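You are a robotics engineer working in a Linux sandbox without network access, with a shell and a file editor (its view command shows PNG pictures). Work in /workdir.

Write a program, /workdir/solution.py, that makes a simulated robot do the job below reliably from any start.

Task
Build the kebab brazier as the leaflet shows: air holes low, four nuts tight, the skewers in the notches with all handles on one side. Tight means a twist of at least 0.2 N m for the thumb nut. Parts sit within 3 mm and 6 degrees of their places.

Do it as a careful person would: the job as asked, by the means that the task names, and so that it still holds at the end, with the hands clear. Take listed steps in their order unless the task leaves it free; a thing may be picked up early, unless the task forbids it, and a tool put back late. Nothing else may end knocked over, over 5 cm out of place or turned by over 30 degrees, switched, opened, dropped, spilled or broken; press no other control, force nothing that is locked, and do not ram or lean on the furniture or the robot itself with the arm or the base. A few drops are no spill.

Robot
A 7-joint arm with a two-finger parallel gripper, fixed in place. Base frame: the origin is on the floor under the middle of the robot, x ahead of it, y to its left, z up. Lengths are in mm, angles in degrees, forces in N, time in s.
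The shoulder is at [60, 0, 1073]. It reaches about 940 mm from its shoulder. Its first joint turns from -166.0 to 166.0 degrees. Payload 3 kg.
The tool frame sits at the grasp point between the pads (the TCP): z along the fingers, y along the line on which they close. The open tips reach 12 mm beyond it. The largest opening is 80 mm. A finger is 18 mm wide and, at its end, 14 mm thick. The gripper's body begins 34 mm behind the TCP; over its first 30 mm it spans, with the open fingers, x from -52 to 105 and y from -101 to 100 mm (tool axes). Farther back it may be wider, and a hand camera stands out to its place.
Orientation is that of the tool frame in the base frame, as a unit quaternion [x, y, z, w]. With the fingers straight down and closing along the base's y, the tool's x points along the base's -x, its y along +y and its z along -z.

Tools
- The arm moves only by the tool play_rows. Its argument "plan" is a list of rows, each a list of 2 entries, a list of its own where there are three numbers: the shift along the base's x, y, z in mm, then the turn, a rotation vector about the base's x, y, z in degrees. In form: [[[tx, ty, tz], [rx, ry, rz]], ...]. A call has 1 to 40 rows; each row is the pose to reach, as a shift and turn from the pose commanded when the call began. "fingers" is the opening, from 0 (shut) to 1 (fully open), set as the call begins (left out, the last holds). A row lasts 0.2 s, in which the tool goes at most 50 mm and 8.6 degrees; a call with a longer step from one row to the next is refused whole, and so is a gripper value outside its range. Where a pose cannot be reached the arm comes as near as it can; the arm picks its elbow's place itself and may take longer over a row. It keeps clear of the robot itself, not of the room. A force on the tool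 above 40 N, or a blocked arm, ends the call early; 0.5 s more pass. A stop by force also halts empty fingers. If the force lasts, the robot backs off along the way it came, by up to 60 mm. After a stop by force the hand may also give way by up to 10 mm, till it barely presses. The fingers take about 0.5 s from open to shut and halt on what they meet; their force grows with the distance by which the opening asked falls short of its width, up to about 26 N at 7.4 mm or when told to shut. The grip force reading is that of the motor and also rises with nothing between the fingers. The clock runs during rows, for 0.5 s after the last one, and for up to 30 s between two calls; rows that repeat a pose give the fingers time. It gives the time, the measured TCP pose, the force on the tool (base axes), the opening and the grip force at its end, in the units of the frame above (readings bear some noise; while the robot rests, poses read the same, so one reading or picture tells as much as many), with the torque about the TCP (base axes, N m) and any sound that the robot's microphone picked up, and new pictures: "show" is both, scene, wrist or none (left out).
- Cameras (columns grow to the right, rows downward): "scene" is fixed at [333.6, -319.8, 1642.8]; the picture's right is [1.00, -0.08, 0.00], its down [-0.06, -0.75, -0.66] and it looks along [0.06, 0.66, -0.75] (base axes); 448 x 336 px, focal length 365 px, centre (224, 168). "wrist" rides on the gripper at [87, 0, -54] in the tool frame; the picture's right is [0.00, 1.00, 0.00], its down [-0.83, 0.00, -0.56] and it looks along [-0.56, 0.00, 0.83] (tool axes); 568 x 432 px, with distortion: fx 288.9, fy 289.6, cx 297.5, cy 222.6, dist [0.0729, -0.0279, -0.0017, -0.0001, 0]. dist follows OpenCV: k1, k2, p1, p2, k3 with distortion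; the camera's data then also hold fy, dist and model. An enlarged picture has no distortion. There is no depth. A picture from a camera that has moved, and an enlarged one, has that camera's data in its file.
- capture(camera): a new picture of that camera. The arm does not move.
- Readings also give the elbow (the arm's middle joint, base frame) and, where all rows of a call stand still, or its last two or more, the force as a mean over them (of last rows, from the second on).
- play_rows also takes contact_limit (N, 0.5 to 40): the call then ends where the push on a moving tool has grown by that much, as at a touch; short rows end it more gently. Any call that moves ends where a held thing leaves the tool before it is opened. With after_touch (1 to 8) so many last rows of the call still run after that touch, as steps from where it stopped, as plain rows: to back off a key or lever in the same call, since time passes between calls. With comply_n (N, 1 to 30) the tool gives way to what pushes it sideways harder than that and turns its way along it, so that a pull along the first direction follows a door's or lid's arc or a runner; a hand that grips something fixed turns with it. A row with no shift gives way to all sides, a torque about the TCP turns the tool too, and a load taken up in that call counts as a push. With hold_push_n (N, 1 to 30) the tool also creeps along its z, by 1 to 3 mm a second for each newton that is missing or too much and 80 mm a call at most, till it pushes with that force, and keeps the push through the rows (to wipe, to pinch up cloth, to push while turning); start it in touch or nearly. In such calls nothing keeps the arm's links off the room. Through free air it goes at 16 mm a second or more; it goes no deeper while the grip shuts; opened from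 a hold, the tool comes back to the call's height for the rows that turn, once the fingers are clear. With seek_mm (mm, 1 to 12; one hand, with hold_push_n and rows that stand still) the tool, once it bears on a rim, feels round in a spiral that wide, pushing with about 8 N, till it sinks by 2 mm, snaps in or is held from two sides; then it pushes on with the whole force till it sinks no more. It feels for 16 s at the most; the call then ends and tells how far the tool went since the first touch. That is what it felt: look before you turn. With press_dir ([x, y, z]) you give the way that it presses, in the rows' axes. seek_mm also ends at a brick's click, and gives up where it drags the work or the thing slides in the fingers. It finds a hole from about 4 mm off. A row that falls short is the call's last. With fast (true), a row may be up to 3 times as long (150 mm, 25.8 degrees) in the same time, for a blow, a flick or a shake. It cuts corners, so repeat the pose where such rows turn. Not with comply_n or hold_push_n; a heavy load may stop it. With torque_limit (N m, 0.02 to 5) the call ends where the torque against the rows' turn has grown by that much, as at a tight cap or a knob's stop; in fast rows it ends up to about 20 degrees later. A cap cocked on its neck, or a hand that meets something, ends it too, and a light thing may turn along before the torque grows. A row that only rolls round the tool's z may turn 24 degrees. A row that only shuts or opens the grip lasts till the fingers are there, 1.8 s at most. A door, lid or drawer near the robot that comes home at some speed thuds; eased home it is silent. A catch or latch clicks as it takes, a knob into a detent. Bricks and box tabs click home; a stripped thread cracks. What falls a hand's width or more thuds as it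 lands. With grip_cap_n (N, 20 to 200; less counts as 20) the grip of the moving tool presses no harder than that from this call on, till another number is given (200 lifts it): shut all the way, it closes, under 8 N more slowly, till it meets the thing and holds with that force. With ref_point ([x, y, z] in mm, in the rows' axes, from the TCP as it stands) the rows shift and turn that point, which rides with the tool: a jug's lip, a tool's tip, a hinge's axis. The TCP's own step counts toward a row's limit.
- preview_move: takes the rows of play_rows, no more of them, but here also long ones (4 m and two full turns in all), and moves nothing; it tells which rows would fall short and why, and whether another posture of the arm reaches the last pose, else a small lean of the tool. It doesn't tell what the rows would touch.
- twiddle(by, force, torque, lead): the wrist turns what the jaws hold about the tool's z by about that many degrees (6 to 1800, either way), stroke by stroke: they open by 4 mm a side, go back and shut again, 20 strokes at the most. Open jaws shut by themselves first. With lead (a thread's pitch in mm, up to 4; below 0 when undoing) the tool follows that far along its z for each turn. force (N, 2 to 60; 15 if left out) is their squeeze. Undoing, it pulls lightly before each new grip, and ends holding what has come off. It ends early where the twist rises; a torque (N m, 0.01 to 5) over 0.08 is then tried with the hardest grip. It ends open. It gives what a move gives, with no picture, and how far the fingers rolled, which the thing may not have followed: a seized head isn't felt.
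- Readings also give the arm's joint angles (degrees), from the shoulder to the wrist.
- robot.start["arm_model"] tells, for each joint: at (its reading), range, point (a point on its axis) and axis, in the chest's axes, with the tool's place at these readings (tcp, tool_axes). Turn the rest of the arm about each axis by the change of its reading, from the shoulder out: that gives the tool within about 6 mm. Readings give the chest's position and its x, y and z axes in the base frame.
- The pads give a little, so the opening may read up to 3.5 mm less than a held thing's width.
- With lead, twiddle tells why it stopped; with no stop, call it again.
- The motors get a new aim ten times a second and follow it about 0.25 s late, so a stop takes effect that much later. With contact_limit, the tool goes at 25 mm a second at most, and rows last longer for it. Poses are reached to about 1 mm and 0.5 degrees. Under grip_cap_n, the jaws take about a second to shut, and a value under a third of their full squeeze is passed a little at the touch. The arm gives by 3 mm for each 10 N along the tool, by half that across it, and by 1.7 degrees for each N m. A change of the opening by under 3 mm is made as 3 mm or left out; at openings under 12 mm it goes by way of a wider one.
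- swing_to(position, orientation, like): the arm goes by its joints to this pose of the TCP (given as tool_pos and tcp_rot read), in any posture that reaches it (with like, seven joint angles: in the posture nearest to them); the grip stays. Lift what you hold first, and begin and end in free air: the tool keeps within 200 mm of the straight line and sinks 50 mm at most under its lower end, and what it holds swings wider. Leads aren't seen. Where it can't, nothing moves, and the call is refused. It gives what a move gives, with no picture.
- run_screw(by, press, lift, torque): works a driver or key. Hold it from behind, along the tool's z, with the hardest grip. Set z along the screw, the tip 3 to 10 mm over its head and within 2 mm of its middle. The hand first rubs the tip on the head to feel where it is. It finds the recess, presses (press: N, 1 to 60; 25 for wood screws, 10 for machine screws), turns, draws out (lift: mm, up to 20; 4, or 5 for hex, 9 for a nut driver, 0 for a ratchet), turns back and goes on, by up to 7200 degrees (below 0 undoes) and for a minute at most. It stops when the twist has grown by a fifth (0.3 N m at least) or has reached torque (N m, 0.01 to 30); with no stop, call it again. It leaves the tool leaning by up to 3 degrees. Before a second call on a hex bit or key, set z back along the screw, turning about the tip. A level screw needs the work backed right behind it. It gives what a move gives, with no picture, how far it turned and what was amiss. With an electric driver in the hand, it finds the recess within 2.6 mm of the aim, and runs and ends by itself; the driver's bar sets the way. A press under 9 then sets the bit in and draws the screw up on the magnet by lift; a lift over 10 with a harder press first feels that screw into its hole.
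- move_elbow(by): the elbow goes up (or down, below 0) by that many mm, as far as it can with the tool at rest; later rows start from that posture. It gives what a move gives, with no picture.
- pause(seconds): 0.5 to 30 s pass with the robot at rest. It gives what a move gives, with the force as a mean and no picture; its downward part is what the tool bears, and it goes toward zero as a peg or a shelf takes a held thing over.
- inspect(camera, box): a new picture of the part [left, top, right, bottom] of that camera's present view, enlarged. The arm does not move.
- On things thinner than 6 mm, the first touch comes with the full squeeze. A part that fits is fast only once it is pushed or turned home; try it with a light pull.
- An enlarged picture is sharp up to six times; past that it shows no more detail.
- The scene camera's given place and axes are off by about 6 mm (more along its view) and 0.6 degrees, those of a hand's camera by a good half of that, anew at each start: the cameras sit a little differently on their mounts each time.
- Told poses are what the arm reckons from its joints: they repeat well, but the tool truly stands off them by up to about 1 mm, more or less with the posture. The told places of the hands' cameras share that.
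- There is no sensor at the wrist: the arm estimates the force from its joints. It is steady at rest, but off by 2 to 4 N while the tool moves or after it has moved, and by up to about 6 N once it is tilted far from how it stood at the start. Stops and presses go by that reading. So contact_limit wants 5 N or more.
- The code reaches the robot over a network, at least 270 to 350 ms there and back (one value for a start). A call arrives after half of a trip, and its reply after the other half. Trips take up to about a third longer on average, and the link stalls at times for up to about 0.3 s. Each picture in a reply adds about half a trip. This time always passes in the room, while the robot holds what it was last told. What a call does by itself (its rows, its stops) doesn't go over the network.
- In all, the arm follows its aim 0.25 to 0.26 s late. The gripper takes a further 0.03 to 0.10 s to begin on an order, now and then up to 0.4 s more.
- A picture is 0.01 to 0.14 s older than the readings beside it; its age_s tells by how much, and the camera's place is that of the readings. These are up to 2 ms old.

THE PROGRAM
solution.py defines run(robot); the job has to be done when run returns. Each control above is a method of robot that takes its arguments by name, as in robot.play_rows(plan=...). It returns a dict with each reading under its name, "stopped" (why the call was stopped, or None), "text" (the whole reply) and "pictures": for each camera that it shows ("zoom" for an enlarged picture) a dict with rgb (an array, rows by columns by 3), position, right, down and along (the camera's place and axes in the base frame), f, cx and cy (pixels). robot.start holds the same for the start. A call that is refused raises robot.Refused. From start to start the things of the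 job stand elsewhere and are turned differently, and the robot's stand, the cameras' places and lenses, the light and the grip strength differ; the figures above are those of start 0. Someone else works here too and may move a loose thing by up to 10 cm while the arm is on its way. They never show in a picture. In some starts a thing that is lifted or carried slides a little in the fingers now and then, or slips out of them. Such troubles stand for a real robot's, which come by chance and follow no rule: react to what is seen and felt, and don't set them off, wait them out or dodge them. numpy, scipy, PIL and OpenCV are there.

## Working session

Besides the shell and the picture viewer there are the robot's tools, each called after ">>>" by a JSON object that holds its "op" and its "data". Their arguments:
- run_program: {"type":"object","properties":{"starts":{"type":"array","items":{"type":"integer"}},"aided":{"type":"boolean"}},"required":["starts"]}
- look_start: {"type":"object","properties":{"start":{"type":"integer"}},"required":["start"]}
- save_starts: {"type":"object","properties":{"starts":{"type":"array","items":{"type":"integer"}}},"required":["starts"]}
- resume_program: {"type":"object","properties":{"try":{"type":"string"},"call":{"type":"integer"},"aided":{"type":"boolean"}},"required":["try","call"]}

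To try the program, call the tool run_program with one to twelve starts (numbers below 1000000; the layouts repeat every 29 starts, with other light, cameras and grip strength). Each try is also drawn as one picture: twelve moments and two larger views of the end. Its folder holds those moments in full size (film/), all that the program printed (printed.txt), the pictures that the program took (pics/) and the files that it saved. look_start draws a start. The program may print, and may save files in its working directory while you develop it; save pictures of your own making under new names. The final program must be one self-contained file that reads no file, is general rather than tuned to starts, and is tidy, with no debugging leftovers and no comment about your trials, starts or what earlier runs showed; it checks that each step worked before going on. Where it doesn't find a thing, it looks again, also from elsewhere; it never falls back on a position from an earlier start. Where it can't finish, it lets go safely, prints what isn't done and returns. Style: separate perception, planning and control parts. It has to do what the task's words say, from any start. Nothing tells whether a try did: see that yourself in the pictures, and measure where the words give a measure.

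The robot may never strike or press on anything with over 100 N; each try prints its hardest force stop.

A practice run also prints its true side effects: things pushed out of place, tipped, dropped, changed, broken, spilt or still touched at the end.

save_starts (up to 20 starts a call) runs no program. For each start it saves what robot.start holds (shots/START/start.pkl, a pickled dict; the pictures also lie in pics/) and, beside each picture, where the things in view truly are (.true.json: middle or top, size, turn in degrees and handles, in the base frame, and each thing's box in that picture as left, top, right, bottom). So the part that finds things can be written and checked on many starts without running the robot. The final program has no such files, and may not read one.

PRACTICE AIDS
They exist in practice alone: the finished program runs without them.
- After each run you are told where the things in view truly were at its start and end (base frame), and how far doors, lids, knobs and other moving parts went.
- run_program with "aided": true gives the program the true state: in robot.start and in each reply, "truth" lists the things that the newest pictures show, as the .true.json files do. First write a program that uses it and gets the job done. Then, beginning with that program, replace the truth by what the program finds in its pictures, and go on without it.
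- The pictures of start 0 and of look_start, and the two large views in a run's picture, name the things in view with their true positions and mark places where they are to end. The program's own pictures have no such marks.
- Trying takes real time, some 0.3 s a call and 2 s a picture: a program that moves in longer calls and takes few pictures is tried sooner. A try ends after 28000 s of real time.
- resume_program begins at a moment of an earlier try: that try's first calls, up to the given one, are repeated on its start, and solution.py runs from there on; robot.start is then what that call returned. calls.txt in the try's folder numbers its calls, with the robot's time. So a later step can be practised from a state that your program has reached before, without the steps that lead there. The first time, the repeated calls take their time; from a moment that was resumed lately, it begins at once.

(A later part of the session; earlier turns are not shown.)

```bash
cd /workdir && cat src/80_handler.py src/90_builder.py dev/tail_log.py dev/tail_notight.py
```

```text
# ----------------------------------------------------------------------------
# Control: taking things and setting them down
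# ----------------------------------------------------------------------------

class Handler:
    """Carries out plans, and keeps the scene up to date as it does."""

    HOVER = ROD_TOP + 9
    SEEN = 0.35
    SEATED = 4.5
    OFFSETS = [(0, 0), (0, 0), (0, 1.6), (0, -1.6), (2, 0), (-2, 0)]
    SLOT_OFFSETS = [(0, across) for across in (0, 0, 1.4, -1.4, 2.8, -2.8, 4.2, -4.2)]
    TWISTS = (0.3, 0.3, 0.3, 0.3, 0.25, 0.22)

    def __init__(self, arm, eye, planner):
        self.arm = arm
        self.eye = eye
        self.planner = planner
        self.scene = planner.scene
        self.held = None
        self.in_hand = np.eye(4)

    @property
    def load(self):
        return NOTHING if self.held is None else self.held.kind.solid.at(self.in_hand)

    def check_hold(self):
        if self.held is not None:
            self.held.pose = self.arm.pose @ self.in_hand
            if self.arm.opening < 1.0:
                thing, self.held = self.held, None
                thing.fallen = True
                raise Setback(f"the {thing.kind.name} slipped out", thing)

    def slide(self, tool, speed=120.0, **options):
        self.arm.slide(tool, speed, **options)
        self.check_hold()

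    def rise(self):
        if self.planner.aloft(self.arm.aim, self.load)[2, 3] > self.arm.aim[2, 3] + 1:
            if self.held is None and not is_under(self.arm.aim, backed(self.arm.aim, APPROACH)):
                self.slide(backed(self.arm.aim, APPROACH), 60)
            self.slide(self.planner.aloft(self.arm.aim, self.load))

    def travel(self, tool):
        for stop in self.planner.route(self.arm.joints, tool, self.load, self.arm.opening):
            self.arm.swing(stop)
            self.check_hold()
            if self.arm.stopped:
                raise Setback("the arm was stopped on its way")

    def sight(self, thing, search, least=SEEN):
        """Update a thing's pose from a new picture; gives how well it shows."""
        fit = track_standing(self.scene, thing, [self.eye.look()], search)
        if fit.support < max(least, self.SEEN) or fit.count < 15:
            raise Setback(f"the {thing.kind.name} is not where it was", thing)
        self.scene.move(thing, fit.pose)
        return fit.support

    def reach(self, plan):
        """Bring the open fingers round a thing; gives the pose that they are to have there."""
        thing, grip = plan.thing, plan.grip
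        on_thing = inverse(thing.pose) @ plan.pick.tool
        self.travel(self.planner.aloft(backed(plan.pick.tool, APPROACH), thing.kind.solid.at(inverse(grip.tool))))
        support = self.sight(thing, 7)
        self.slide(backed(thing.pose @ on_thing, APPROACH), opening=plan.pick.opening)
        self.sight(thing, 3, 0 if thing.failed_grips else 0.8 * support)
        tool = plan.pick.tool if plan.action is TIGHTEN else thing.pose @ on_thing
        self.slide(backed(tool, APPROACH - 10))
        self.slide(backed(tool, -grip.sink), 40, contact_limit=8)
        if distance(self.arm.pose, tool) > 4:
            raise Setback(f"the hand did not get round the {thing.kind.name}", thing)
        if self.arm.stopped and not grip.sink:
            self.slide(backed(self.arm.aim, 1.5))
        return tool

    def grasp(self, plan):
        tool, width = self.reach(plan), plan.grip.width
        self.arm.set_opening(0)
        if not max(0.6 * width - 0.5, width - 6) < self.arm.opening < width + 2.5:
            self.arm.set_opening(plan.pick.opening)
            raise Setback(f"the fingers did not close on the {plan.thing.kind.name}", plan.thing)
        miss = transform(inverse(self.arm.pose), tool[:3, 3])
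        self.in_hand = shift(miss[0], 0, miss[2]) @ inverse(plan.grip.tool)

    def lift(self, thing):
        self.scene.things.remove(thing)
        self.held, thing.carrier = thing, None
        self.slide(shift(z=22) @ self.arm.aim, 40)
        self.rise()

    def watch_load(self):
        """Take note of how the held thing lies between the pads; gives by how many degrees it has swung."""
        kind, corners = self.held.kind, np.vstack(self.load.corners())
        if kind is SKEWER:
            return 0.0
        if kind in (GRATE, RAIL) or self.arm.opening > 40:
            view = self.eye.look()
        else:
            view = self.eye.look_closely(transform(self.arm.pose, corners[corners[:, 0] > -15] if kind in PLATES else corners))
        fit = track_held(self.scene, self.held, view, self.arm.pose)
        if fit.support < 0.55 or fit.count < 15:
            return 0.0
        before, self.in_hand = self.in_hand, inverse(self.arm.pose) @ fit.pose
        self.check_hold()
        return rotation_between(before, self.in_hand)[1]

    def watch_carrier(self, carrier, view):
        """Where the base or the rack seems to stand from here."""
        fit = track_carrier(self.scene, carrier, view, self.load.at(self.arm.pose))
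        if fit.tried > 60 and fit.support < 0.2:
            raise Setback(f"the {carrier.kind.name} is not where it was", carrier)
        if fit.count < 40 or fit.support < 0.6:
            return carrier.pose
        if distance(fit.pose, carrier.pose) > 1.8 or angle(fit.pose, carrier.pose) > 0.6:
            self.scene.move(carrier, fit.pose)
        return fit.pose

    def hover(self, place, offset):
        """Hold the thing just over a place, moved along and across it; gives the tool's pose down there."""
        tool = place @ inverse(self.in_hand)
        tool = pose(offset[0] * np.cross(UP, place[:3, 1]) + offset[1] * place[:3, 1]) @ tool
        self.slide(shift(z=self.scene.table + self.HOVER - lowest(self.load.at(tool))) @ tool)
        return tool

    def lower(self, tool, push):
        """Go down till the held thing meets something; gives how far over the goal that was."""
        self.slide(shift(z=-2.5) @ tool, 30, contact_limit=push)
        return self.arm.pose[2, 3] - tool[2, 3]

    def enter(self, tool):
        """Start a plate into its posts. An end that catches only swings it, too lightly to be felt."""
        self.lower(shift(z=WALL - 7) @ tool, 6)
        return self.watch_load()

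    def urge(self, tool, reach):
        """Go on from a touch short of a seat; tells whether the thing got there."""
        if self.held.kind not in (POST, RAIL, NUT):
            return self.lower(tool, 11) < reach
        for _ in range(2):
            start = self.arm.pose[2, 3]
            self.arm.feel(3)
            self.check_hold()
            if self.arm.pose[2, 3] - tool[2, 3] < reach or self.arm.pose[2, 3] > start - 2:
                break
        return self.arm.pose[2, 3] - tool[2, 3] < reach

    def insert(self, place, carrier):
        """Lower the held thing to a place, feeling about for the way in."""
        kind, seating, along = self.held.kind, carrier is self.scene.base, 0.0
        reach = NUT_TRAVEL + 3 if seating and kind is NUT else self.SEATED
        for offset in np.array(self.OFFSETS if seating else self.SLOT_OFFSETS if carrier else [(0, 0)]):
            self.hover(place, offset + (along, 0))
            self.watch_load()
            tool = self.hover(place, offset + (along, 0))
            swing = self.enter(tool) if seating and kind in PLATES else 0.0
            if abs(swing) > 2.5:
                along = -np.sign(swing * tool[:3, 1] @ place[:3, 1])
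            elif self.lower(tool, 6) < reach or seating and self.urge(tool, reach):
                return
            self.slide(shift(z=self.scene.table + self.HOVER - lowest(self.load.at(self.arm.aim))) @ self.arm.aim)
        raise Setback(f"the {kind.name} does not go in", *filter(None, [carrier]))

    def deliver(self, hold, carrier):
        thing, place = self.held, hold.frame
        self.travel(self.planner.aloft(hold.tool, self.load))
        if carrier is not None:
            on_carrier, view = inverse(carrier.pose) @ place, self.eye.look()
            place = self.watch_carrier(carrier, view) @ on_carrier
            if thing.kind in PLATES and carrier is self.scene.base:
                place = track_slots(self.scene, place, view, self.load.at(self.arm.pose))
        self.insert(place, carrier)
        self.release(hold.opening)
        thing.pose = pose(thing.pose[:3, 3], place[:3, :3]) if thing.kind is NUT else place
        thing.carrier = carrier

    def release(self, opening):
        self.scene.things.append(self.held)
        self.held = None
        self.arm.set_opening(opening)

    def let_go(self):
        """Set the held thing down on whatever lies under it."""
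        self.lower(shift(z=self.scene.table - lowest(self.load.at(self.arm.aim))) @ self.arm.aim, 8)
        self.release(self.arm.opening + 12)

    def inspect(self, thing):
        """Check that a thing has stayed where it was let go of."""
        fit = track_standing(self.scene, thing, [self.eye.look()], 6 if thing.kind is SKEWER else 4)
        if fit.support < self.SEEN:
            raise Setback(f"the {thing.kind.name} did not stay in place", thing)
        if thing.carrier is None:
            thing.pose = fit.pose
        elif thing.kind in (GRATE, SKEWER) and distance(fit.pose, thing.pose) > 2.2:
            thing.pose, thing.carrier = fit.pose, None
            raise Setback(f"the {thing.kind.name} lies off its place")

    def transfer(self, plan):
        thing, origin = plan.thing, plan.thing.carrier
        self.grasp(plan)
        self.lift(thing)
        try:
            self.deliver(plan.place, plan.outcome.carrier)
        except Setback as setback:
            if self.held is not None:
                setback.suspects += (thing,)
                self.deliver(plan.pick, origin)
            raise
        self.rise()
        if plan.action is TURN:
            thing.pose = plan.outcome.pose
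        else:
            thing.fallen = False
            self.inspect(thing)

    def tow(self, plan):
        self.grasp(plan)
        start = self.arm.pose
        self.slide(pose((plan.place.tool - plan.pick.tool)[:3, 3]) @ self.arm.aim, 20, contact_limit=20)
        self.scene.move(self.scene.rack, pose((self.arm.pose - start)[:3, 3] * (1, 1, 0)) @ self.scene.rack.pose)
        self.arm.set_opening(plan.place.opening)
        self.rise()

    def tighten(self, plan):
        """Screw a nut down till the twist rises; last with less twist, in case the jaws slip before that."""
        nut = plan.thing
        self.reach(plan)
        seat = min(SEATS[NUT], key=lambda each: distance(self.scene.base.pose @ each, nut.pose))
        lowest_grip = (self.scene.base.pose @ seat @ plan.grip.tool)[2, 3] + 1
        for twist in self.TWISTS:
            self.arm.twiddle(by=1800, lead=1, torque=twist)
            if "torque" in (self.arm.stopped or ""):
                nut.tight = True
                break
            self.slide(downward((*plan.pick.tool[:2, 3], max(self.arm.pose[2, 3], lowest_grip)), yaw_of(self.arm.pose)), 40)
        nut.pose = self.scene.base.pose @ seat
        self.rise()
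        if not nut.tight:
            raise Setback("a nut does not come tight", nut)
        self.inspect(nut)

    def carry_out(self, plan):
        try:
            {TOW: self.tow, TIGHTEN: self.tighten}.get(plan.action, self.transfer)(plan)
        except Setback:
            plan.thing.failed_grips.append(plan.grip)
            raise
# ----------------------------------------------------------------------------
# The job
# ----------------------------------------------------------------------------

class Builder:
    """Works through the leaflet's steps, and looks into whatever goes wrong."""

    PATIENCE = 10
    MOST_MOVES = 40

    def __init__(self, robot):
        self.arm = Arm(robot)
        self.eye = Eye(robot, self.arm)
        self.surveyor = Surveyor(robot, self.arm, self.eye)
        self.scene = self.surveyor.survey()
        self.planner = Planner(self.arm.kinematics, self.scene)
        self.handler = Handler(self.arm, self.eye, self.planner)
        self.suspects = []

    def look_from(self, tools):
        views = []
        for tool in tools:
            tool = max(tool, self.planner.aloft(tool), key=lambda each: each[2, 3])
            if self.arm.kinematics.solve(tool) is not None:
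                self.handler.travel(tool)
                if self.arm.opening < Arm.FULL_OPENING - 2:
                    self.arm.set_opening(Arm.FULL_OPENING)
                views.append(self.eye.look())
        return views

    def look_round(self, place):
        azimuth = self.arm.kinematics.azimuth(place)
        centre = np.r_[place[:2], self.scene.table] - max(self.arm.kinematics.radius(place) - 720, 0) * heading(azimuth)
        return self.look_from(downward(centre + (0, 0, 240) + 20 * heading(azimuth + yaw), azimuth + yaw, 14)
                              for yaw in (345, 270, 180, 95))

    def look_into(self, suspect):
        """Find a thing anew: where it was, else anywhere on the table."""
        review(self.scene, self.look_round(suspect.centre), suspect)
        if self.scene.lost:
            centre = self.scene.base.pose[:3, 3]
            views = self.look_from(self.surveyor.station_poses(MAIN_STATIONS + SPARE_STATIONS, centre))
            for thing in seek_lost(self.scene, views, centre, 750):
                review(self.scene, self.look_round(thing.centre), thing)

    def clear_hand(self):
        if self.handler.held is not None:
            self.suspects.append(self.handler.held)
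            self.handler.let_go()
        self.handler.rise()

    def advance(self, step):
        """Make one move toward the end of a step."""
        self.clear_hand()
        while self.suspects:
            self.look_into(self.suspects[0])
            self.suspects = [thing for thing in self.suspects if thing is not self.suspects[0]]
        if self.planner.is_open(step):
            plan = self.planner.next_move(step)
            if plan is None:
                raise Setback(f"no {step.name} can be taken", *self.scene.loose(step), *self.scene.lost)
            self.handler.carry_out(plan)
            if plan.action is TURN:
                self.suspects.append(plan.thing)

    def do_step(self, step):
        setbacks = 0
        for _ in range(self.MOST_MOVES):
            if not self.suspects and not self.planner.is_open(step):
                return
            try:
                self.advance(step)
            except Setback as setback:
                self.note(setback)
                setbacks += 1
                if setbacks > self.PATIENCE:
                    raise
        raise Setback(f"the {step.name} takes too many moves")

    def note(self, setback):
        self.suspects += setback.suspects

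    def build(self):
        for step in STEPS:
            self.do_step(step)


def run(robot):
    try:
        Builder(robot).build()
    except Setback as setback:
        print("Not done:", setback)
import pickle, time, traceback, sys
LOG=open('out.txt','w'); REC=dict(shots=[],events=[]); G={}
np.set_printoptions(suppress=True,precision=1,linewidth=220)
def P(*a): print('%4.0f'%G.get('clock',0),*a,file=LOG,flush=True)
NAMES={'post':'corner post','rail':'notched rail','grate':'coal grate','skewer':'short skewer','long plate':'long plate','short plate':'short plate','nut':'thumb nut'}
def terr(kind,frame):
    T=[t for t in G.get('truth') or [] if t['name']==NAMES.get(kind.name)]
    if not T: return ''
    c=transform(frame,kind.middle); t=min(T,key=lambda t:np.linalg.norm(c-t['centre']))
    return 'ERR %s yaw %.1f tilt %.0f/%s'%(c-t['centre'],wrap(yaw_of(frame)-t['yaw']-(90 if kind is SKEWER else 0),360/kind.folds),tilt_of(frame),t.get('tilt'))
def six(a,b):
    d=inverse(a)@b; return np.r_[d[:3,3],rotation_between(np.eye(4),d)]
class Spy:
    def __init__(s,r): s.r=r; s.start=r.start; s.Refused=r.Refused; s.n=0
    def __getattr__(s,name):
        f=getattr(s.r,name)
        def call(**k):
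            s.n+=1; rep=f(**k); G['clock']=rep.get('clock',G.get('clock',0)); G['n']=s.n; G['rep']=rep
            if name in('capture','inspect'): G['truth']=rep.get('truth')
            if name=='twiddle': P('  twiddle',k,'rolled',rep.get('fingers rolled'),'z %.1f'%(rep['tool_pos'][2]-740),rep['stopped'])
            elif rep.get('stopped') and 'contact_limit' not in k: P('  STOP',name,rep['stopped'],np.array(rep['tool_pos']))
            if 'thud' in rep['text'] or 'crack' in rep['text']: P('  SOUND',[l for l in rep['text'].split('\n') if 'thud' in l or 'crack' in l])
            return rep
        return call
def wrapm(cls,name,before=None,after=None):
    f=getattr(cls,name) if isinstance(cls,type) else globals()[name]
    def g(*a,**k):
        if before: before(*a,**k)
        r=f(*a,**k)
        if after: after(r,*a,**k)
        return r
    if isinstance(cls,type): setattr(cls,name,g)
    else: globals()[name]=g
def snap(sc): return [(t.kind.name,t.pose.copy(),t.carrier and t.carrier.kind.name) for t in sc.things]
def ev(what,thing,fit,sc=None,**k): REC['events'].append(dict(what=what,shot=len(REC['shots'])-1,kind=thing.kind.name,guess=thing.pose.copy(),fit=tuple(fit),scene=sc and snap(sc),**k))
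def pitch(t): return round(np.degrees(np.arctan2(t[2,0],-t[2,2])))
def pd(p): return 'w%d x%d p%d r%d>p%d r%d t%d'%(p.grip.width,p.grip.tool[0,3],pitch(p.pick.tool),roll_of(p.pick.tool),pitch(p.place.tool),roll_of(p.place.tool),tilt_of(p.place.frame))
def state(sc,eye):
    T=sc.things+sc.lost
    return dict(things=snap(sc),lost=[(t.kind.name,t.pose,None) for t in sc.lost],extra=[dict(fallen=t.fallen,tight=t.tight,home=t.home) for t in T],ground=sc.ground,table=sc.table,corr=eye.correction,bal=eye.balance,mount=eye.mount)
def on_shot(r,eye,*a):
    G['eye']=eye; REC['shots'].append(dict(n=G['n'],pic={k:v for k,v in r.picture.items() if k!='rgb'},tool=r.tool,opening=r.opening,truth=G.get('truth')))
def on_plan(h,p):
    pickle.dump(state(h.scene,h.eye),open('state%d.pkl'%G['n'],'wb'))
    Bi=inverse(h.scene.base.pose); G['Bi']=Bi
    P('PLAN #%d'%G['n'],p.action,p.thing.kind.name,transform(Bi,p.thing.pose[:3,3]).round(),'->',transform(Bi,p.place.frame[:3,3]).round(),pd(p),'cost %.0f'%p.cost,'open',p.pick.opening,p.place.opening)
def on_look(b,t):
    st=state(b.scene,b.eye); st['suspect']=(t.kind.name,t.pose,t.fallen,b.scene.things.index(t) if t in b.scene.things else None); pickle.dump(st,open('state%d.pkl'%G['n'],'wb'))
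def on_review(sc,views,t):
    REC.setdefault('reviews',[]).append(dict(shots=[s['n'] for s in REC['shots'][-len(views):]],scene=snap(sc),lost=[(x.kind.name,x.pose) for x in sc.lost],suspect=(t.kind.name,t.pose.copy(),sc.things.index(t) if t in sc.things else None),ground=sc.ground)); G['quiet']=True; P('REVIEW #%d'%G['n'],t.kind.name)
def on_settle(r,sc,t,frame,views):
    G['truth']=[x for s in REC['shots'][-len(views):] for x in s['truth'] or []]
    P('  FOUND',t.kind.name,transform(inverse(sc.base.pose),t.centre).round(),'tilt %.0f'%tilt_of(t.pose),t.carrier and t.carrier.kind.name,terr(t.kind,t.pose))
wrapm(Eye,'shoot',after=on_shot)
wrapm(Handler,'carry_out',before=on_plan)
wrapm(None,'track_standing',after=lambda r,sc,t,v,s,held=None:(ev('standing',t,r,sc,held=held and (held.frames,held.halves)),P('  chk' if G.get('quiet') else '  see #%d'%G['n'],t.kind.name,'%d/%d'%r[1:],six(t.pose,r.pose)[[0,1,2,5]],terr(t.kind,r.pose))))
wrapm(None,'track_carrier',after=lambda r,sc,c,v,held:(ev('base',c,r,sc,held=(held.frames,held.halves)),P('  '+c.kind.name,'#%d'%G['n'],'%d/%d'%r[1:],six(c.pose,r.pose)[[0,1,5]])))
wrapm(None,'review',before=on_review,after=lambda r,sc,v,t:(G.update(quiet=False),sc.lost and P('  LOST',[x.kind.name for x in sc.lost],[(x['centre'],x.get('tilt')) for s in REC['shots'][-len(v):][:1] for x in s['truth'] or [] if x['name']==NAMES[sc.lost[0].kind.name]])))
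wrapm(None,'settle',after=on_settle)
wrapm(None,'seek_fallen',after=lambda r,sc,k,*a:P('  seek',k.name,'%d/%d'%r[1:]))
wrapm(Builder,'look_into',before=on_look)
wrapm(None,'track_held',after=lambda r,sc,t,v,tool,*a:(ev('held',t,r),P('  held #%d'%G['n'],'%d/%d'%r[1:],six(tool,r.pose@inverse(t.pose)@tool),terr(t.kind,r.pose))))
wrapm(Handler,'inspect',before=lambda h,t:P('  inspect',terr(t.kind,t.pose)))
wrapm(Handler,'lower',after=lambda r,h,tool,push:P('  lower',push,'gap %.1f'%r,'F',np.array(G['rep']['wrist_force']),'o',h.arm.opening,(h.arm.stopped or '')[:30]))
wrapm(Arm,'feel',after=lambda r,a,w:P('  feel',G['rep'].get('the tool went since the first touch'),(a.stopped or '')[17:70]))
wrapm(Handler,'grasp',after=lambda r,h,p:P('  grasped',h.arm.opening))
wrapm(Builder,'note',before=lambda b,s:P('SETBACK #%d'%G['n'],s,[transform(inverse(b.scene.base.pose),t.centre).round() for t in s.suspects[:2]]))
def final_report(sc,T):
    Bi=inverse(sc.base.pose); out=[]
    for kind in STEPS:
        for t in T or []:
            if t['name']==NAMES[kind.name]:
                c=transform(Bi,t['centre']); e=min((c-transform(s,kind.middle) for s in SEATS[kind]),key=np.linalg.norm); out.append('%s %.1f t%s'%(kind.name[:5],np.linalg.norm(e),t.get('tilt')))
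    P('FINAL',out)
plain_run=run
def run(robot):
    t0=time.process_time()
    try: plain_run(Spy(robot))
    except Exception: P(traceback.format_exc()); raise
    finally:
        P('END cpu %.0f'%(time.process_time()-t0))
        if 'eye' in G: REC.update(corr=G['eye'].correction,bal=G['eye'].balance)
        REC['start']={k:v for k,v in robot.start.items()}; pickle.dump(REC,open('rec.pkl','wb'))
def _tighten(self,plan): plan.thing.tight=True
Handler.tighten=_tighten
```

```bash
cd /workdir && sed -n '/PLAN #178/,/SETBACK #333/p' runs/029_start15/out.txt | cut -c1-200; cat dev/sum.py; cat tmp/v1.py; cat dev/rec.py; ls runs/029_start15 | head -50
```

```text
 352 PLAN #178 seat short plate [-189.   20.    5.] -> [115.   0.  18.] w3 x0 p0 r0>p0 r0 t0 cost 1 open 23.0 16.0
 360   see #181 short plate 131/136 [-2.4 -4.1  0.  -1.5] ERR [ 2.   3.9 -0.4] yaw 0.3 tilt 0/7
 362   see #183 short plate 172/180 [-0.6 -0.3  0.   0.2] ERR [ 1.3  3.8 -0.4] yaw 0.4 tilt 0/7
 368   grasped 2.3
 373   STOP play_rows stopped in row 5: the held thing left the tool; the commanded pose is now the measured one [434.4 631.7 926.9]
 373 SETBACK #188 the short plate slipped out [array([-189.,   15.,  161.])]
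 398 REVIEW #201 short plate
 398   chk base 174/260 [-0.1 -0.1  0.   0.1] 
 398   chk short plate 359/408 [-1.   3.4  0.  -1.2] ERR [ 1.6  1.7 -0.4] yaw -0.4 tilt 0/4
 398   seek short plate 303/330
 398   FOUND short plate [-199.   44.   22.] tilt 92 None ERR [0.1 0.6 0.7] yaw -0.1 tilt 92/90
 398 PLAN #201 seat short plate [-309.  -26.    5.] -> [115.   0.  18.] w3 x0 p0 r0>p0 r0 t0 cost 1 open 23.0 16.0
 410   see #204 short plate 129/134 [-0.5 -0.1  0.  -0. ] ERR [ 1.1  1.8 -0.4] yaw -0.5 tilt 0/4
 412   see #206 short plate 168/180 [0.5 0.1 0.  0.1] ERR [ 1.6  1.7 -0.4] yaw -0.3 tilt 0/4
 418   grasped 2.3
 427   base #214 95/95 [ 0.4  0.1 -0.1]
 427   see #214 post 26/32 [ 0.2 -0.3  0.  -0.5] ERR [-0.2 -0.6 -0.4] yaw -0.5 tilt 0/0
 427   see #214 post 65/85 [-0.2 -0.1  0.  -0.3] ERR [ 0.3  0.1 -0.4] yaw -0.3 tilt 0/0
 429   held #216 224/234 [ 1.6  0.5  0.1  0.4 -4.6 -0.5] ERR [0.4 0.1 6.2] yaw 0.4 tilt 5/0
 435   lower 6 gap -2.2 F [-0.1 -0.8 -0.2] o 2.0 
 435   held #219 183/199 [ 0.7 -0.1  0.1 -0.1  1.4  0.2] ERR [-0.4 -0.   6.4] yaw 0.2 tilt 1/5
 439   lower 6 gap 23.3 F [-1.4 -2.3 -1.3] o 2.0 stopped in row 7: the force on
 440   lower 11 gap 8.5 F [-1.3 -2.3 -0.9] o 2.0 stopped in row 4: the force on
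 444   held #224 221/233 [ 1.3 -0.3  0.  -0.  -0.5  0.4] ERR [-1.6 -2.   6.1] yaw 0.3 tilt 1/1
 449   lower 6 gap 11.5 F [-1.  -1.  -0.3] o 2.0 stopped in row 6: the force on
 449   held #227 204/215 [-0.5  0.2  0.1 -0.3 -0.3 -0.1] ERR [-1.2 -1.7  5.8] yaw 0.3 tilt 0/1
 451   lower 6 gap 66.5 F [-0.5 -0.9 -0.3] o 2.0 stopped in row 3: the force on
 453   lower 11 gap 66.1 F [-2.4 -2.1 -0.6] o 2.0 stopped in row 3: the force on
 456   held #232 218/225 [ 0.1 -0.  -0.   0.1  0.3  0. ] ERR [-2.3 -1.6  5. ] yaw 0.2 tilt 1/2
 460   lower 6 gap 12.3 F [-0.7 -1.5  1.5] o 2.0 stopped in row 5: the force on
 460   held #235 217/225 [ 0.2 -0.1  0.1 -0.2  0.1  0.1] ERR [-2.4 -2.3  5.8] yaw 0.3 tilt 0/1
 463   lower 6 gap 67.0 F [ 0.4 -1.7  1. ] o 2.0 stopped in row 3: the force on
 465   lower 11 gap 66.3 F [-1.  -2.4  0.6] o 2.0 stopped in row 4: the force on
 468   held #240 213/221 [-0.1 -0.   0.  -0.1 -0.1 -0. ] ERR [-1.4 -1.8  5.2] yaw 0.3 tilt 0/1
 473   lower 6 gap 12.3 F [-1.1 -0.6  0.7] o 2.0 stopped in row 5: the force on
 473   held #243 215/222 [0.  0.  0.1 0.2 0.1 0. ] ERR [-2.1 -1.5  5.7] yaw 0.3 tilt 0/1
 476   lower 6 gap 66.8 F [-1.4 -0.8  0.6] o 2.0 stopped in row 3: the force on
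 477   lower 11 gap 67.3 F [-2.1 -0.7  1.3] o 2.0 stopped in row 4: the force on
 480   held #248 208/223 [-0.2  0.1  0.  -0.1 -0.1 -0.1] ERR [-2.2 -2.   5.7] yaw 0.2 tilt 0/2
 484   lower 6 gap 29.2 F [-1.8 -1.4 -0.3] o 2.0 stopped in row 3: the force on
 484   held #251 216/223 [ 0.1  0.  -0.   0.1  0.   0. ] ERR [-2.3 -1.4  5.7] yaw 0.2 tilt 0/2
 487   lower 6 gap 83.2 F [-1.2 -1.  -0.9] o 2.0 stopped in row 4: the force on
 489   lower 11 gap 68.2 F [-1.9 -3.9  3. ] o 2.0 stopped in row 6: the force on
 492   held #256 214/222 [ 0.  -0.   0.   0.1  0.  -0. ] ERR [-2.4 -1.6  5.9] yaw 0.2 tilt 0/1
 497   lower 6 gap -3.7 F [-0.7 -1.3 -0.4] o 2.0 
 497   held #259 178/188 [-0.7  0.  -0.   0.1 -1.2 -0.1] ERR [-1.5 -1.   5.7] yaw 0.4 tilt 1/1
 501   lower 6 gap 16.0 F [ 0.5 -3.  -0.5] o 2.0 stopped in row 7: the force on
 503   lower 11 gap 6.7 F [-4.  -4.3  1.3] o 2.0 stopped in row 4: the force on
 509   rack #265 608/648 [ 0.1 -0.1 -1.8]
 511   held #267 213/227 [-0.7  0.4  2.5 -0.2  0.9 -0.6] ERR [ 1.3 -1.7  2.5] yaw 0.5 tilt 1/2
 519   lower 6 gap 18.7 F [-1.1 -1.  -1.4] o 2.0 stopped in row 14: the force o
 522   held #272 212/222 [ 0.1 -0.5 -0.  -0.1 -0.3  0.6] ERR [ 2.1 -0.8  3.1] yaw -0.1 tilt 0/0
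 530   lower 6 gap 18.4 F [ 1.6 -1.   0.7] o 2.0 stopped in row 14: the force o
 533   held #277 221/222 [-0.1 -0.1  0.  -0.  -0.3  0.1] ERR [ 1.3 -0.   3.8] yaw -0.2 tilt 0/1
 540   lower 6 gap 18.8 F [ 0.5  0.  -1.3] o 2.0 stopped in row 14: the force o
 543   held #282 220/223 [ 0.  -0.1  0.  -0.1 -0.3  0. ] ERR [ 1.8 -0.6  2.7] yaw -0.2 tilt 0/0
 551   lower 6 gap 18.8 F [-0.1 -0.5  1.3] o 2.0 stopped in row 15: the force o
 554   held #287 222/223 [ 0.1  0.1 -0.   0.  -0.3 -0. ] ERR [ 1.8 -0.7  3.2] yaw -0.2 tilt 0/0
 562   lower 6 gap 18.5 F [-0.3 -1.4  1. ] o 2.0 stopped in row 14: the force o
 565   held #292 222/223 [ 0.  -0.1  0.   0.1 -0.3  0. ] ERR [ 1.4 -1.1  3. ] yaw -0.2 tilt 0/1
 572   lower 6 gap 18.0 F [-1.1 -0.9  0.5] o 2.0 stopped in row 14: the force o
 576   held #297 218/222 [-0.2  0.1  0.  -0.2  0.  -0.1] ERR [ 1.8 -0.6  2.5] yaw -0.2 tilt 0/1
 583   lower 6 gap 18.6 F [-0.7 -0.5  0.2] o 2.0 stopped in row 14: the force o
 586   held #302 223/225 [ 0.3 -0.1  0.   0.  -0.1  0. ] ERR [ 1.2 -0.3  2.8] yaw -0.2 tilt 0/1
 594   lower 6 gap 18.8 F [ 0.5 -0.9  1.1] o 2.0 stopped in row 14: the force o
 596 SETBACK #305 the short plate does not go in [array([-264.,   35.,   11.])]
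 600   lower 8 gap 23.6 F [-0.2 -0.9 -0.3] o 2.0 stopped in row 14: the force o
 625 REVIEW #321 rack
 625   chk rack 1654/2399 [-0.5  0.3  0.   0.1] 
 625   chk grate 1576/2877 [-2.6 -0.   0.   1.3] ERR [13.2 14.1 -0.9] yaw -0.2 tilt 0/0
 625   chk short plate 309/334 [-0.2 -0.1  2.   0. ] ERR [-0.2  0.4  0.7] yaw 0.5 tilt 92/90
 625   chk short plate 99/444 [ 1.4 -2.5  0.   0.7] ERR [ -9.4 -29.8  32.1] yaw -0.5 tilt 0/90
 625   seek grate 2445/2965
 625   FOUND grate [-336. -110.   25.] tilt 0 None ERR [-0.2 -0.1 -0.9] yaw -0.3 tilt 0/0
 625   seek short plate 300/330
 625   FOUND short plate [-320.   -1.   22.] tilt 91 None ERR [1.2 0.1 1. ] yaw 0.2 tilt 91/90
 665 REVIEW #333 short plate
 665   chk rack 1760/2683 [-0.4 -0.1  0.   0. ] 
 665   chk short plate 286/313 [-0.3  0.  -0.1  0. ] ERR [-0.5  0.4  0.7] yaw 0.4 tilt 92/90
 665   chk grate 2638/3116 [ 0.2 -0.3  0.  -0.1] ERR [-0.3 -0.4 -0.9] yaw -0.3 tilt 0/0
 665   seek short plate 311/337
 665   FOUND short plate [-320.   -2.   22.] tilt 92 None ERR [0.9 0.2 0.6] yaw 0.1 tilt 92/90
 665 SETBACK #333 no short plate can be taken [array([-200.,   46.,   22.]), array([-320.,   -2.,   22.])]
import sys,glob,re
for d in sorted(glob.glob('/workdir/runs/%s_start*'%sys.argv[1])):
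    if len(sys.argv)>2 and d.split('start')[-1] not in sys.argv[2:]: continue
    L=open(d+'/out.txt').read().split('\n'); print('==',d.split('/')[-1],[l for l in L if 'END' in l],open(d+'/printed.txt').read().strip()[:200] if glob.glob(d+'/printed.txt') else ''); blocks=[[]]
    for l in L:
        if 'PLAN' in l: blocks.append([])
        blocks[-1].append(l)
    for b in blocks:
        n=sum(' lower ' in l for l in b); plate='plate' in (b[0] if b else ''); ev=[]; c=lambda l:re.sub(r'\s+',' ',l).replace('array(','').replace('. ',' ').replace('[ ','[').replace('.]',']').replace(' r0','')
        for l in b:
            if 'SETBACK' in l or 'FOUND' in l or 'LOST' in l or 'Error' in l: ev.append('\n     '+c(l[5:])[:130])
            elif 'feel' in l: ev.append('feel')
            elif 'STOP' in l and 'held thing' not in l: ev.append(c(l)[:70])
        if [e for e in ev if e!='feel'] or n>(2 if plate else 1) or (b and re.search(' (turn|tow) ',b[0])):
            print(' ',c(b[0]).split(' open')[0].replace('PLAN ',''),'|',*[re.search(r'gap (\S+)',l).group(1) for l in b if ' lower ' in l],*ev)
import sys; sys.path.insert(0,'/workdir/dev')
from rec import *
ims=[]
args=sys.argv[1:]; r=int(args[0]); sc=float(args[1]); cols=int(args[2]); pt=eval(args[3])
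for a in args[4:]:
    run,ns=a.split(':'); R=Rec(run)
    for n in map(int,ns.split(',')):
        v=R.view(n); sc=float(args[1]) if abs(v.focal[0]-289)<5 else 1; im=show(v,sc)
        for e in R.events:
            if e['n']==n and r>=0:
                for f in KINDS[e['kind']].features: draw(im,v,[f],e['fit'][0],sc)
        if pt and abs(v.focal[0]-289)<5: im=crop(im,v,transform(R.shots[n]['tool'],pt),abs(r),sc)
        cv2.putText(im,run[-2:]+' %d'%n,(5,20),0,.7,(0,255,255),2); ims.append(im)
grid(ims,cols)
import sys; sys.path.insert(0,'/workdir/dev')
from off import *
from PIL import Image
KINDS={k.name:k for k in (BASE,POST,GRATE,RAIL,NUT,SKEWER,LONG_PLATE,SHORT_PLATE,RACK,REST,LEAFLET)}
NAMES['nut']='thumb nut'
class Rec:
    def __init__(s,run):
        s.dir=f'/workdir/runs/{run}'; s.d=pickle.load(open(s.dir+'/rec.pkl','rb')); s.shots={x['n']:x for x in s.d['shots']}; s.events=s.d['events']
        for e in s.events: e['n']=s.d['shots'][e['shot']]['n']
    def shot(s,n):
        import glob
        x=s.shots[n]; F=sorted((g for g in glob.glob(s.dir+'/pics/*.png') if '/000_' not in g),key=lambda g:int(g.split('/')[-1].split('_')[0])); f=F[len(F)-len(s.shots)+list(s.shots).index(n)]
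        return Shot(dict(x['pic'],rgb=np.array(Image.open(f).convert('RGB'))),x['tool'],x['opening'])
    def view(s,n):
        x=s.shot(n); return View(x.picture,s.d['corr'],s.d['bal'],finger_solid(x.opening).at(x.tool))
    def scene(s,e):
        th=[Thing(KINDS[k],p) for k,p,c in e['scene']]; sc=Scene(th[0].pose); sc.things=th; sc.base=th[0]
        for t,(k,p,c) in zip(th,e['scene']): t.carrier=c and [u for u in th if u.kind.name==c][0]
        return sc
calls.txt
film
film.png
out.txt
pics
printed.txt
rec.pkl
solution.py
state102.pkl
state122.pkl
state134.pkl
state156.pkl
state178.pkl
state188.pkl
state201.pkl
state308.pkl
state321.pkl
state333.pkl
state345.pkl
state357.pkl
state369.pkl
state381.pkl
state39.pkl
state393.pkl
state405.pkl
state417.pkl
state429.pkl
state441.pkl
state453.pkl
state465.pkl
state477.pkl
state489.pkl
state501.pkl
state513.pkl
state59.pkl
state79.pkl
```

```bash
cd /workdir && sed -n '/PLAN #141/,/SETBACK #172/p' runs/029_start7/out.txt | cut -c1-200; sed -n '/PLAN #254/,/PLAN #377/p' runs/029_start7/out.txt | cut -c1-200
```

```text
 250 PLAN #141 seat long plate [-275.  111.    5.] -> [-0. 55. 18.] w3 x27 p0 r0>p0 r0 t0 cost 2 open 23.0 16.0
 255   see #144 long plate 260/276 [ 1.5 -0.1  0.  -0. ] ERR [ 1.7 -1.5  0.3] yaw 0.3 tilt 0/0
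 257   see #146 long plate 268/364 [0.5 0.3 0.  0. ] ERR [ 2.2 -1.7  0.3] yaw 0.4 tilt 0/0
 257 SETBACK #146 the long plate is not where it was [array([-274.,  111.,   35.])]
 280 REVIEW #160 long plate
 280   chk rack 1929/2938 [-0.8 -0.2  0.  -0. ] 
 280   chk short plate 299/420 [-0.   0.4  0.   0.1] ERR [0.  0.  0.3] yaw 0.4 tilt 0/0
 280   chk short plate 406/422 [-0.5  0.3  0.   0. ] ERR [-0.2  0.   0.3] yaw 0.4 tilt 0/0
 280   seek long plate 282/420
 280   FOUND long plate [-276.  113.   31.] tilt 176 rack ERR [ 1.3  1.5 -3.8] yaw 0.4 tilt 176/0
 280 SETBACK #160 no long plate can be taken [array([-276.,  113.,   31.])]
 323 REVIEW #172 long plate
 323   chk rack 1996/2923 [ 0.   0.1  0.  -0.1] 
 323   chk short plate 298/420 [0.1 0.1 0.  0.1] ERR [0.3 0.1 0.3] yaw 0.5 tilt 0/0
 323   chk short plate 406/422 [0.1 0.2 0.  0.1] ERR [0.1 0.  0.3] yaw 0.4 tilt 0/0
 323   seek long plate 290/422
 323   FOUND long plate [-276.  113.   31.] tilt 177 rack ERR [ 1.4  1.4 -3.5] yaw 0.4 tilt 177/0
 323 SETBACK #172 no long plate can be taken [array([-276.,  113.,   31.])]
 565 PLAN #254 seat short plate [-227.   18.    5.] -> [115.   0.  18.] w3 x0 p0 r0>p0 r0 t0 cost 1 open 23.0 16.0
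 569   see #257 short plate 132/132 [ 0.3 -0.7  0.  -0.1] ERR [0.5 0.3 0.3] yaw 0.2 tilt 0/0
 572   see #259 short plate 148/176 [0.2 0.1 0.  0.2] ERR [0.7 0.2 0.3] yaw 0.4 tilt 0/0
 577   grasped 2.2
 584   base #267 97/97 [ 0.5  0.  -0.1]
 584   see #267 post 31/34 [-0.7 -0.5  0.  -1. ] ERR [-0.3  0.2  0.3] yaw -1.1 tilt 0/0
 584   see #267 post 55/88 [ 0.   0.2  0.  -0.9] ERR [ 0.9 -0.5  0.3] yaw -0.8 tilt 0/0
 586   held #269 229/247 [ 3.   0.6 -0.1  0.4 -4.  -0.4] ERR [-0.5 -0.4  7.3] yaw 0.8 tilt 4/1
 592   lower 6 gap -2.1 F [-1.4 -0.3  0.5] o 2.0 
 592   held #272 192/198 [ 0.9 -0.2  0.  -0.2  1.4  0.4] ERR [-1.2 -0.8  7.3] yaw -0.0 tilt 1/4
 596   lower 6 gap 16.6 F [-1.7 -0.3 -0.3] o 2.0 stopped in row 7: the force on
 597   lower 11 gap 8.7 F [-3.4 -3.7  0.7] o 2.0 stopped in row 3: the force on
 600   held #277 225/231 [-0.7 -0.1  2.5 -0.  -2.1 -0. ] ERR [-1.3 -1.8  4.4] yaw 0.3 tilt 2/1
 605   lower 6 gap 10.6 F [-0.8  1.4 -0.9] o 2.0 stopped in row 6: the force on
 605   held #280 216/220 [-0.  -0.1  0.2 -0.2 -0.1  0. ] ERR [-0.8 -1.   4.7] yaw 0.2 tilt 0/1
 608   lower 6 gap 65.2 F [-3.3  0.8  0.7] o 2.0 stopped in row 3: the force on
 609   lower 11 gap 64.9 F [-4.8 -0.9  2.1] o 2.0 stopped in row 4: the force on
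 612   held #285 211/224 [-0.  -0.1  0.1 -0.2  0.2  0.1] ERR [-1.1 -1.9  4.9] yaw 0.2 tilt 0/1
 617   lower 6 gap 9.1 F [-1.2 -0.3  1.1] o 2.0 stopped in row 6: the force on
 617   held #288 208/214 [-0.1 -0.   0.1  0.  -0.2  0. ] ERR [-1.3 -1.1  4.3] yaw 0.2 tilt 0/1
 619   lower 6 gap 64.1 F [-3.5 -1.5  1. ] o 2.0 stopped in row 3: the force on
 621   lower 11 gap 62.5 F [-4.  -2.3  0.4] o 2.0 stopped in row 4: the force on
 624   held #293 213/223 [ 0.2  0.2  0.  -0.  -0.1 -0.1] ERR [-1.3 -1.5  4.8] yaw 0.3 tilt 0/1
 628   lower 6 gap 9.5 F [-2.4  0.3  1.2] o 2.0 stopped in row 6: the force on
 628   held #296 205/219 [-0.5  0.1 -0.   0.4 -0.9 -0.1] ERR [-0.4 -0.4  4.7] yaw 0.4 tilt 1/1
 631   lower 6 gap 64.0 F [-1.9 -0.2  1.6] o 2.0 stopped in row 3: the force on
 632   lower 11 gap 64.0 F [-2.  -0.8  2.2] o 2.0 stopped in row 3: the force on
 635   held #301 217/228 [ 0.4  0.1  0.  -0.   0.8  0. ] ERR [-0.8 -1.5  4.8] yaw 0.3 tilt 1/2
 639   lower 6 gap 26.7 F [-0.4  0.5 -0.8] o 2.0 stopped in row 4: the force on
 639   held #304 216/223 [-0.  -0.   0.  -0.1  0.   0. ] ERR [-1.3 -0.8  4. ] yaw 0.3 tilt 0/1
 642   lower 6 gap 66.1 F [-2.5 -2.3  1. ] o 2.0 stopped in row 6: the force on
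 644   lower 11 gap 65.3 F [-2.5 -1.4  0.4] o 2.0 stopped in row 4: the force on
 647   held #309 216/224 [ 0.1 -0.2  0.  -0.2  0.1  0.1] ERR [-1.2 -1.8  5.2] yaw 0.3 tilt 0/1
 652   lower 6 gap -3.0 F [-0.7 -1.   1. ] o 2.0 
 652   held #312 187/191 [-0.1 -0.1  0.1  0.1 -0.1  0.1] ERR [-0.9 -1.2  4.2] yaw 0.2 tilt 1/1
 656   lower 6 gap 4.4 F [-2.1 -0.8  1. ] o 2.0 stopped in row 10: the force o
 660   inspect ERR [ -0.6  -0.7 -47.7] yaw 0.3 tilt 0/1
 660   see #316 short plate 103/105 [ 0.   0.5  0.  -0.1] ERR [-0.3 -1.1  0.3] yaw 0.2 tilt 0/0
 660 PLAN #316 seat short plate [-353.   39.    5.] -> [-115.    0.   18.] w3 x0 p0 r0>p0 r0 t0 cost 1 open 23.0 16.0
 664   see #319 short plate 117/132 [ 0.  -0.3  0.  -0.2] ERR [ 0.8 -0.3  0.3] yaw 0.3 tilt 0/0
 668   see #321 short plate 90/176 [0.1 0.  0.  0. ] ERR [ 0.9 -0.3  0.3] yaw 0.3 tilt 0/0
 668 SETBACK #321 the short plate is not where it was [array([-353.,   39.,   35.])]
 690 REVIEW #335 short plate
 690   chk rack 2810/3311 [-0.6 -0.8  0.  -0. ] 
 690   chk grate 2684/3126 [-0.1  0.1  0.   0. ] ERR [-0.2 -0.2 -0.2] yaw 0.1 tilt 0/0
 690   seek short plate 156/198
 690   FOUND short plate [-353.   38.   36.] tilt 2 rack ERR [-0.  -0.8  1.4] yaw 0.2 tilt 2/0
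 690 PLAN #335 seat short plate [-353.   37.    6.] -> [-115.    0.   18.] w3 x0 p-6 r1>p-6 r0 t0 cost 1 open 23.0 16.0
 698   see #338 short plate 123/138 [ 0.2  0.3  0.  -0.1] ERR [ 0.4 -0.8  1.4] yaw 0.2 tilt 2/0
 701   see #340 short plate 133/168 [ 1.1 -0.1 -0.   0.1] ERR [ 1.  -1.7  1.4] yaw 0.2 tilt 2/0
 706   grasped 2.2
 715   base #348 89/100 [ 0.   1.3 -0.1]
 715   see #348 post 73/99 [0.3 0.1 0.  0.4] ERR [ 0.3 -0.1  0.3] yaw 0.4 tilt 0/0
 715   see #348 post 29/33 [ 0.5 -0.2  0.  -1.6] ERR [0.6 0.2 0.3] yaw -1.6 tilt 0/0
 717   held #350 211/222 [ 0.3  0.1  0.   0.2 -0.7 -0.1] ERR [1.3 1.4 0.7] yaw -0.0 tilt 1/0
 722   lower 6 gap -2.5 F [-1.9  0.6 -1.4] o 2.2 
 722   held #353 171/177 [ 0.5 -0.   0.  -0.2  0.6  0.1] ERR [2.1 1.5 1.8] yaw -0.0 tilt 1/0
 727   lower 6 gap 1.1 F [-0.2  1.2  0.6] o 2.2 stopped in row 11: the force o
 730   inspect ERR [  1.5   1.1 -50.7] yaw 0.0 tilt 0/0
 730   see #357 short plate 95/99 [ 0.   0.3  0.  -0.1] ERR [1.3 1.3 0.3] yaw -0.1 tilt 0/0
 730 PLAN #357 seat grate [-303.  -78.    0.] -> [-0.  0. 18.] w8 x0 p0 r0>p0 r0 t0 cost 0 open 28.0 21.0
 736   see #360 grate 849/1046 [ 0.6 -0.2  0.  -0. ] ERR [-0.5  0.4 -0.2] yaw 0.1 tilt 0/0
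 738   see #362 grate 1089/1437 [ 0.2 -0.2  0.   0.1] ERR [-0.5  0.7 -0.2] yaw 0.2 tilt 0/0
 744   grasped 7.5
 752   base #370 0/0 [0. 0. 0.]
 754   held #372 1248/1567 [ 0.7 -0.2 -0.9  0.2 -0.3  0.1] ERR [0.7 0.6 1.4] yaw -0.2 tilt 0/0
 764   lower 6 gap 1.1 F [-0.6 -0.2 -1.6] o 7.5 stopped in row 17: the force o
 767   inspect ERR [  0.    0.9 -90.2] yaw 0.0 tilt 0/0
 767   see #377 grate 1138/1378 [-0.7  0.5  0.   0.2] ERR [-0.1  0.7 -0.2] yaw 0.3 tilt 0/0
 767 PLAN #377 seat rail [-333. -172.    0.] -> [-0. 55. 80.] w6 x0 p0 r0>p0 r0 t0 cost 2 open 26.0 19.0
```

```bash
cd /workdir && for d in runs/0*; do f=$d/out.txt; [ -f $f ] || continue; case $d in *028*) continue;; esac; if grep -q "slipped out\|left the tool" $f; then echo "== $d $(grep -c 'grasped' $f) grasps"; awk '/grasped/{n++} /slipped out|left the tool/{print "   after grasp",n,":",substr($0,1,170)}' $f; fi; done 2>/dev/null | cut -c1-200 | head -70
```

```text
== runs/017_start3 0 grasps
   after grasp  : stopped in row 5: the held thing left the tool; the commanded pose is now the measured one
   after grasp  : notchedrail6 [('shut', 5.8, [1.0, -0.0, 18.0], 0, None), ('up', 0.0, [2.0, -11.0, 105.0], 0, 'stopped in row 5: the held thing left the tool; the commanded pose is now th
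   after grasp  : stopped in row 6: the held thing left the tool; the commanded pose is now the measured one
   after grasp  : shortplate8 [('shut', 2.2, [0.0, -0.0, 26.0], 0, None), ('up', 0.0, [-1.0, -11.0, 172.0], 90, 'stopped in row 6: the held thing left the tool; the commanded pose is now t
   after grasp  : stopped in row 6: the held thing left the tool; the commanded pose is now the measured one
   after grasp  : notchedrail9 [('shut', 5.8, [-1.0, -0.0, 11.0], 0, None), ('up', 0.0, [-1.0, -44.0, 132.0], 126, 'stopped in row 6: the held thing left the tool; the commanded pose is no
== runs/025_start18 8 grasps
   after grasp 7 :  347   STOP play_rows stopped in row 4: the held thing left the tool; the commanded pose is now the measured one [375.  718.4 821.3]
   after grasp 7 :  347 SETBACK #179 the long plate slipped out [356.2 737.6 797. ]
== runs/027_start12 23 grasps
   after grasp 2 :  132   STOP play_rows stopped in row 4: the held thing left the tool; the commanded pose is now the measured one [481. 388. 818.]
   after grasp 2 :  132 SETBACK #66 the post slipped out [480.7 387.9 793.2]
   after grasp 8 :  348   STOP play_rows stopped in row 4: the held thing left the tool; the commanded pose is now the measured one [443.5 724.3 822.4]
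   after grasp 8 :  348 SETBACK #191 the long plate slipped out [429.9 747.9 797.3]
== runs/027_start15 16 grasps
   after grasp 16 :  691   STOP swing_to the held thing left the tool; the commanded pose is now the measured one [592.7 346.3 901. ]
   after grasp 16 :  691 SETBACK #378 the nut slipped out [592.4 346.4 888. ]
== runs/027_start3 19 grasps
   after grasp 11 :  485   STOP swing_to the held thing left the tool; the commanded pose is now the measured one [307.5 516.8 897.6]
   after grasp 11 :  485 SETBACK #266 the rail slipped out [307.9 516.3 886.2]
== runs/027_start7 22 grasps
   after grasp 18 :  674   STOP play_rows stopped in row 4: the held thing left the tool; the commanded pose is now the measured one [819.   74.7 777.6]
   after grasp 18 :  674 SETBACK #399 the skewer slipped out [865.4 127.4 768.2]
== runs/029_start12 22 grasps
   after grasp 4 :  213   STOP swing_to the held thing left the tool; the commanded pose is now the measured one [366.9 520.7 930.5]
   after grasp 4 :  213 SETBACK #108 the post slipped out [array([-159., -111.,  165.])]
== runs/029_start15 9 grasps
   after grasp 8 :  373   STOP play_rows stopped in row 5: the held thing left the tool; the commanded pose is now the measured one [434.4 631.7 926.9]
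   after grasp 8 :  373 SETBACK #188 the short plate slipped out [array([-189.,   15.,  161.])]
== runs/029_start29 21 grasps
   after grasp 1 :   95   STOP play_rows stopped in row 4: the held thing left the tool; the commanded pose is now the measured one [465.  528.9 817.6]
   after grasp 1 :   95 SETBACK #48 the post slipped out [array([  5., 115.,  53.])]
== runs/029_start3 22 grasps
   after grasp 3 :  181   STOP play_rows stopped in row 4: the held thing left the tool; the commanded pose is now the measured one [530.3 155.8 818.7]
   after grasp 3 :  181 SETBACK #89 the post slipped out [array([ 215., -204.,   54.])]
   after grasp 7 :  331   STOP play_rows stopped in row 4: the held thing left the tool; the commanded pose is now the measured one [410.9 740.8 822.7]
   after grasp 7 :  331 SETBACK #174 the long plate slipped out [array([-317.,  138.,   57.])]
```

```bash
cd /workdir && python3 tmp/v1.py -1 1 2 None 029_start15:216,224 029_start7:269,350 && python3 -c "
from PIL import Image; print(Image.open('/workdir/tmp/a.png').size)"
```

```text
(1136, 868)
```

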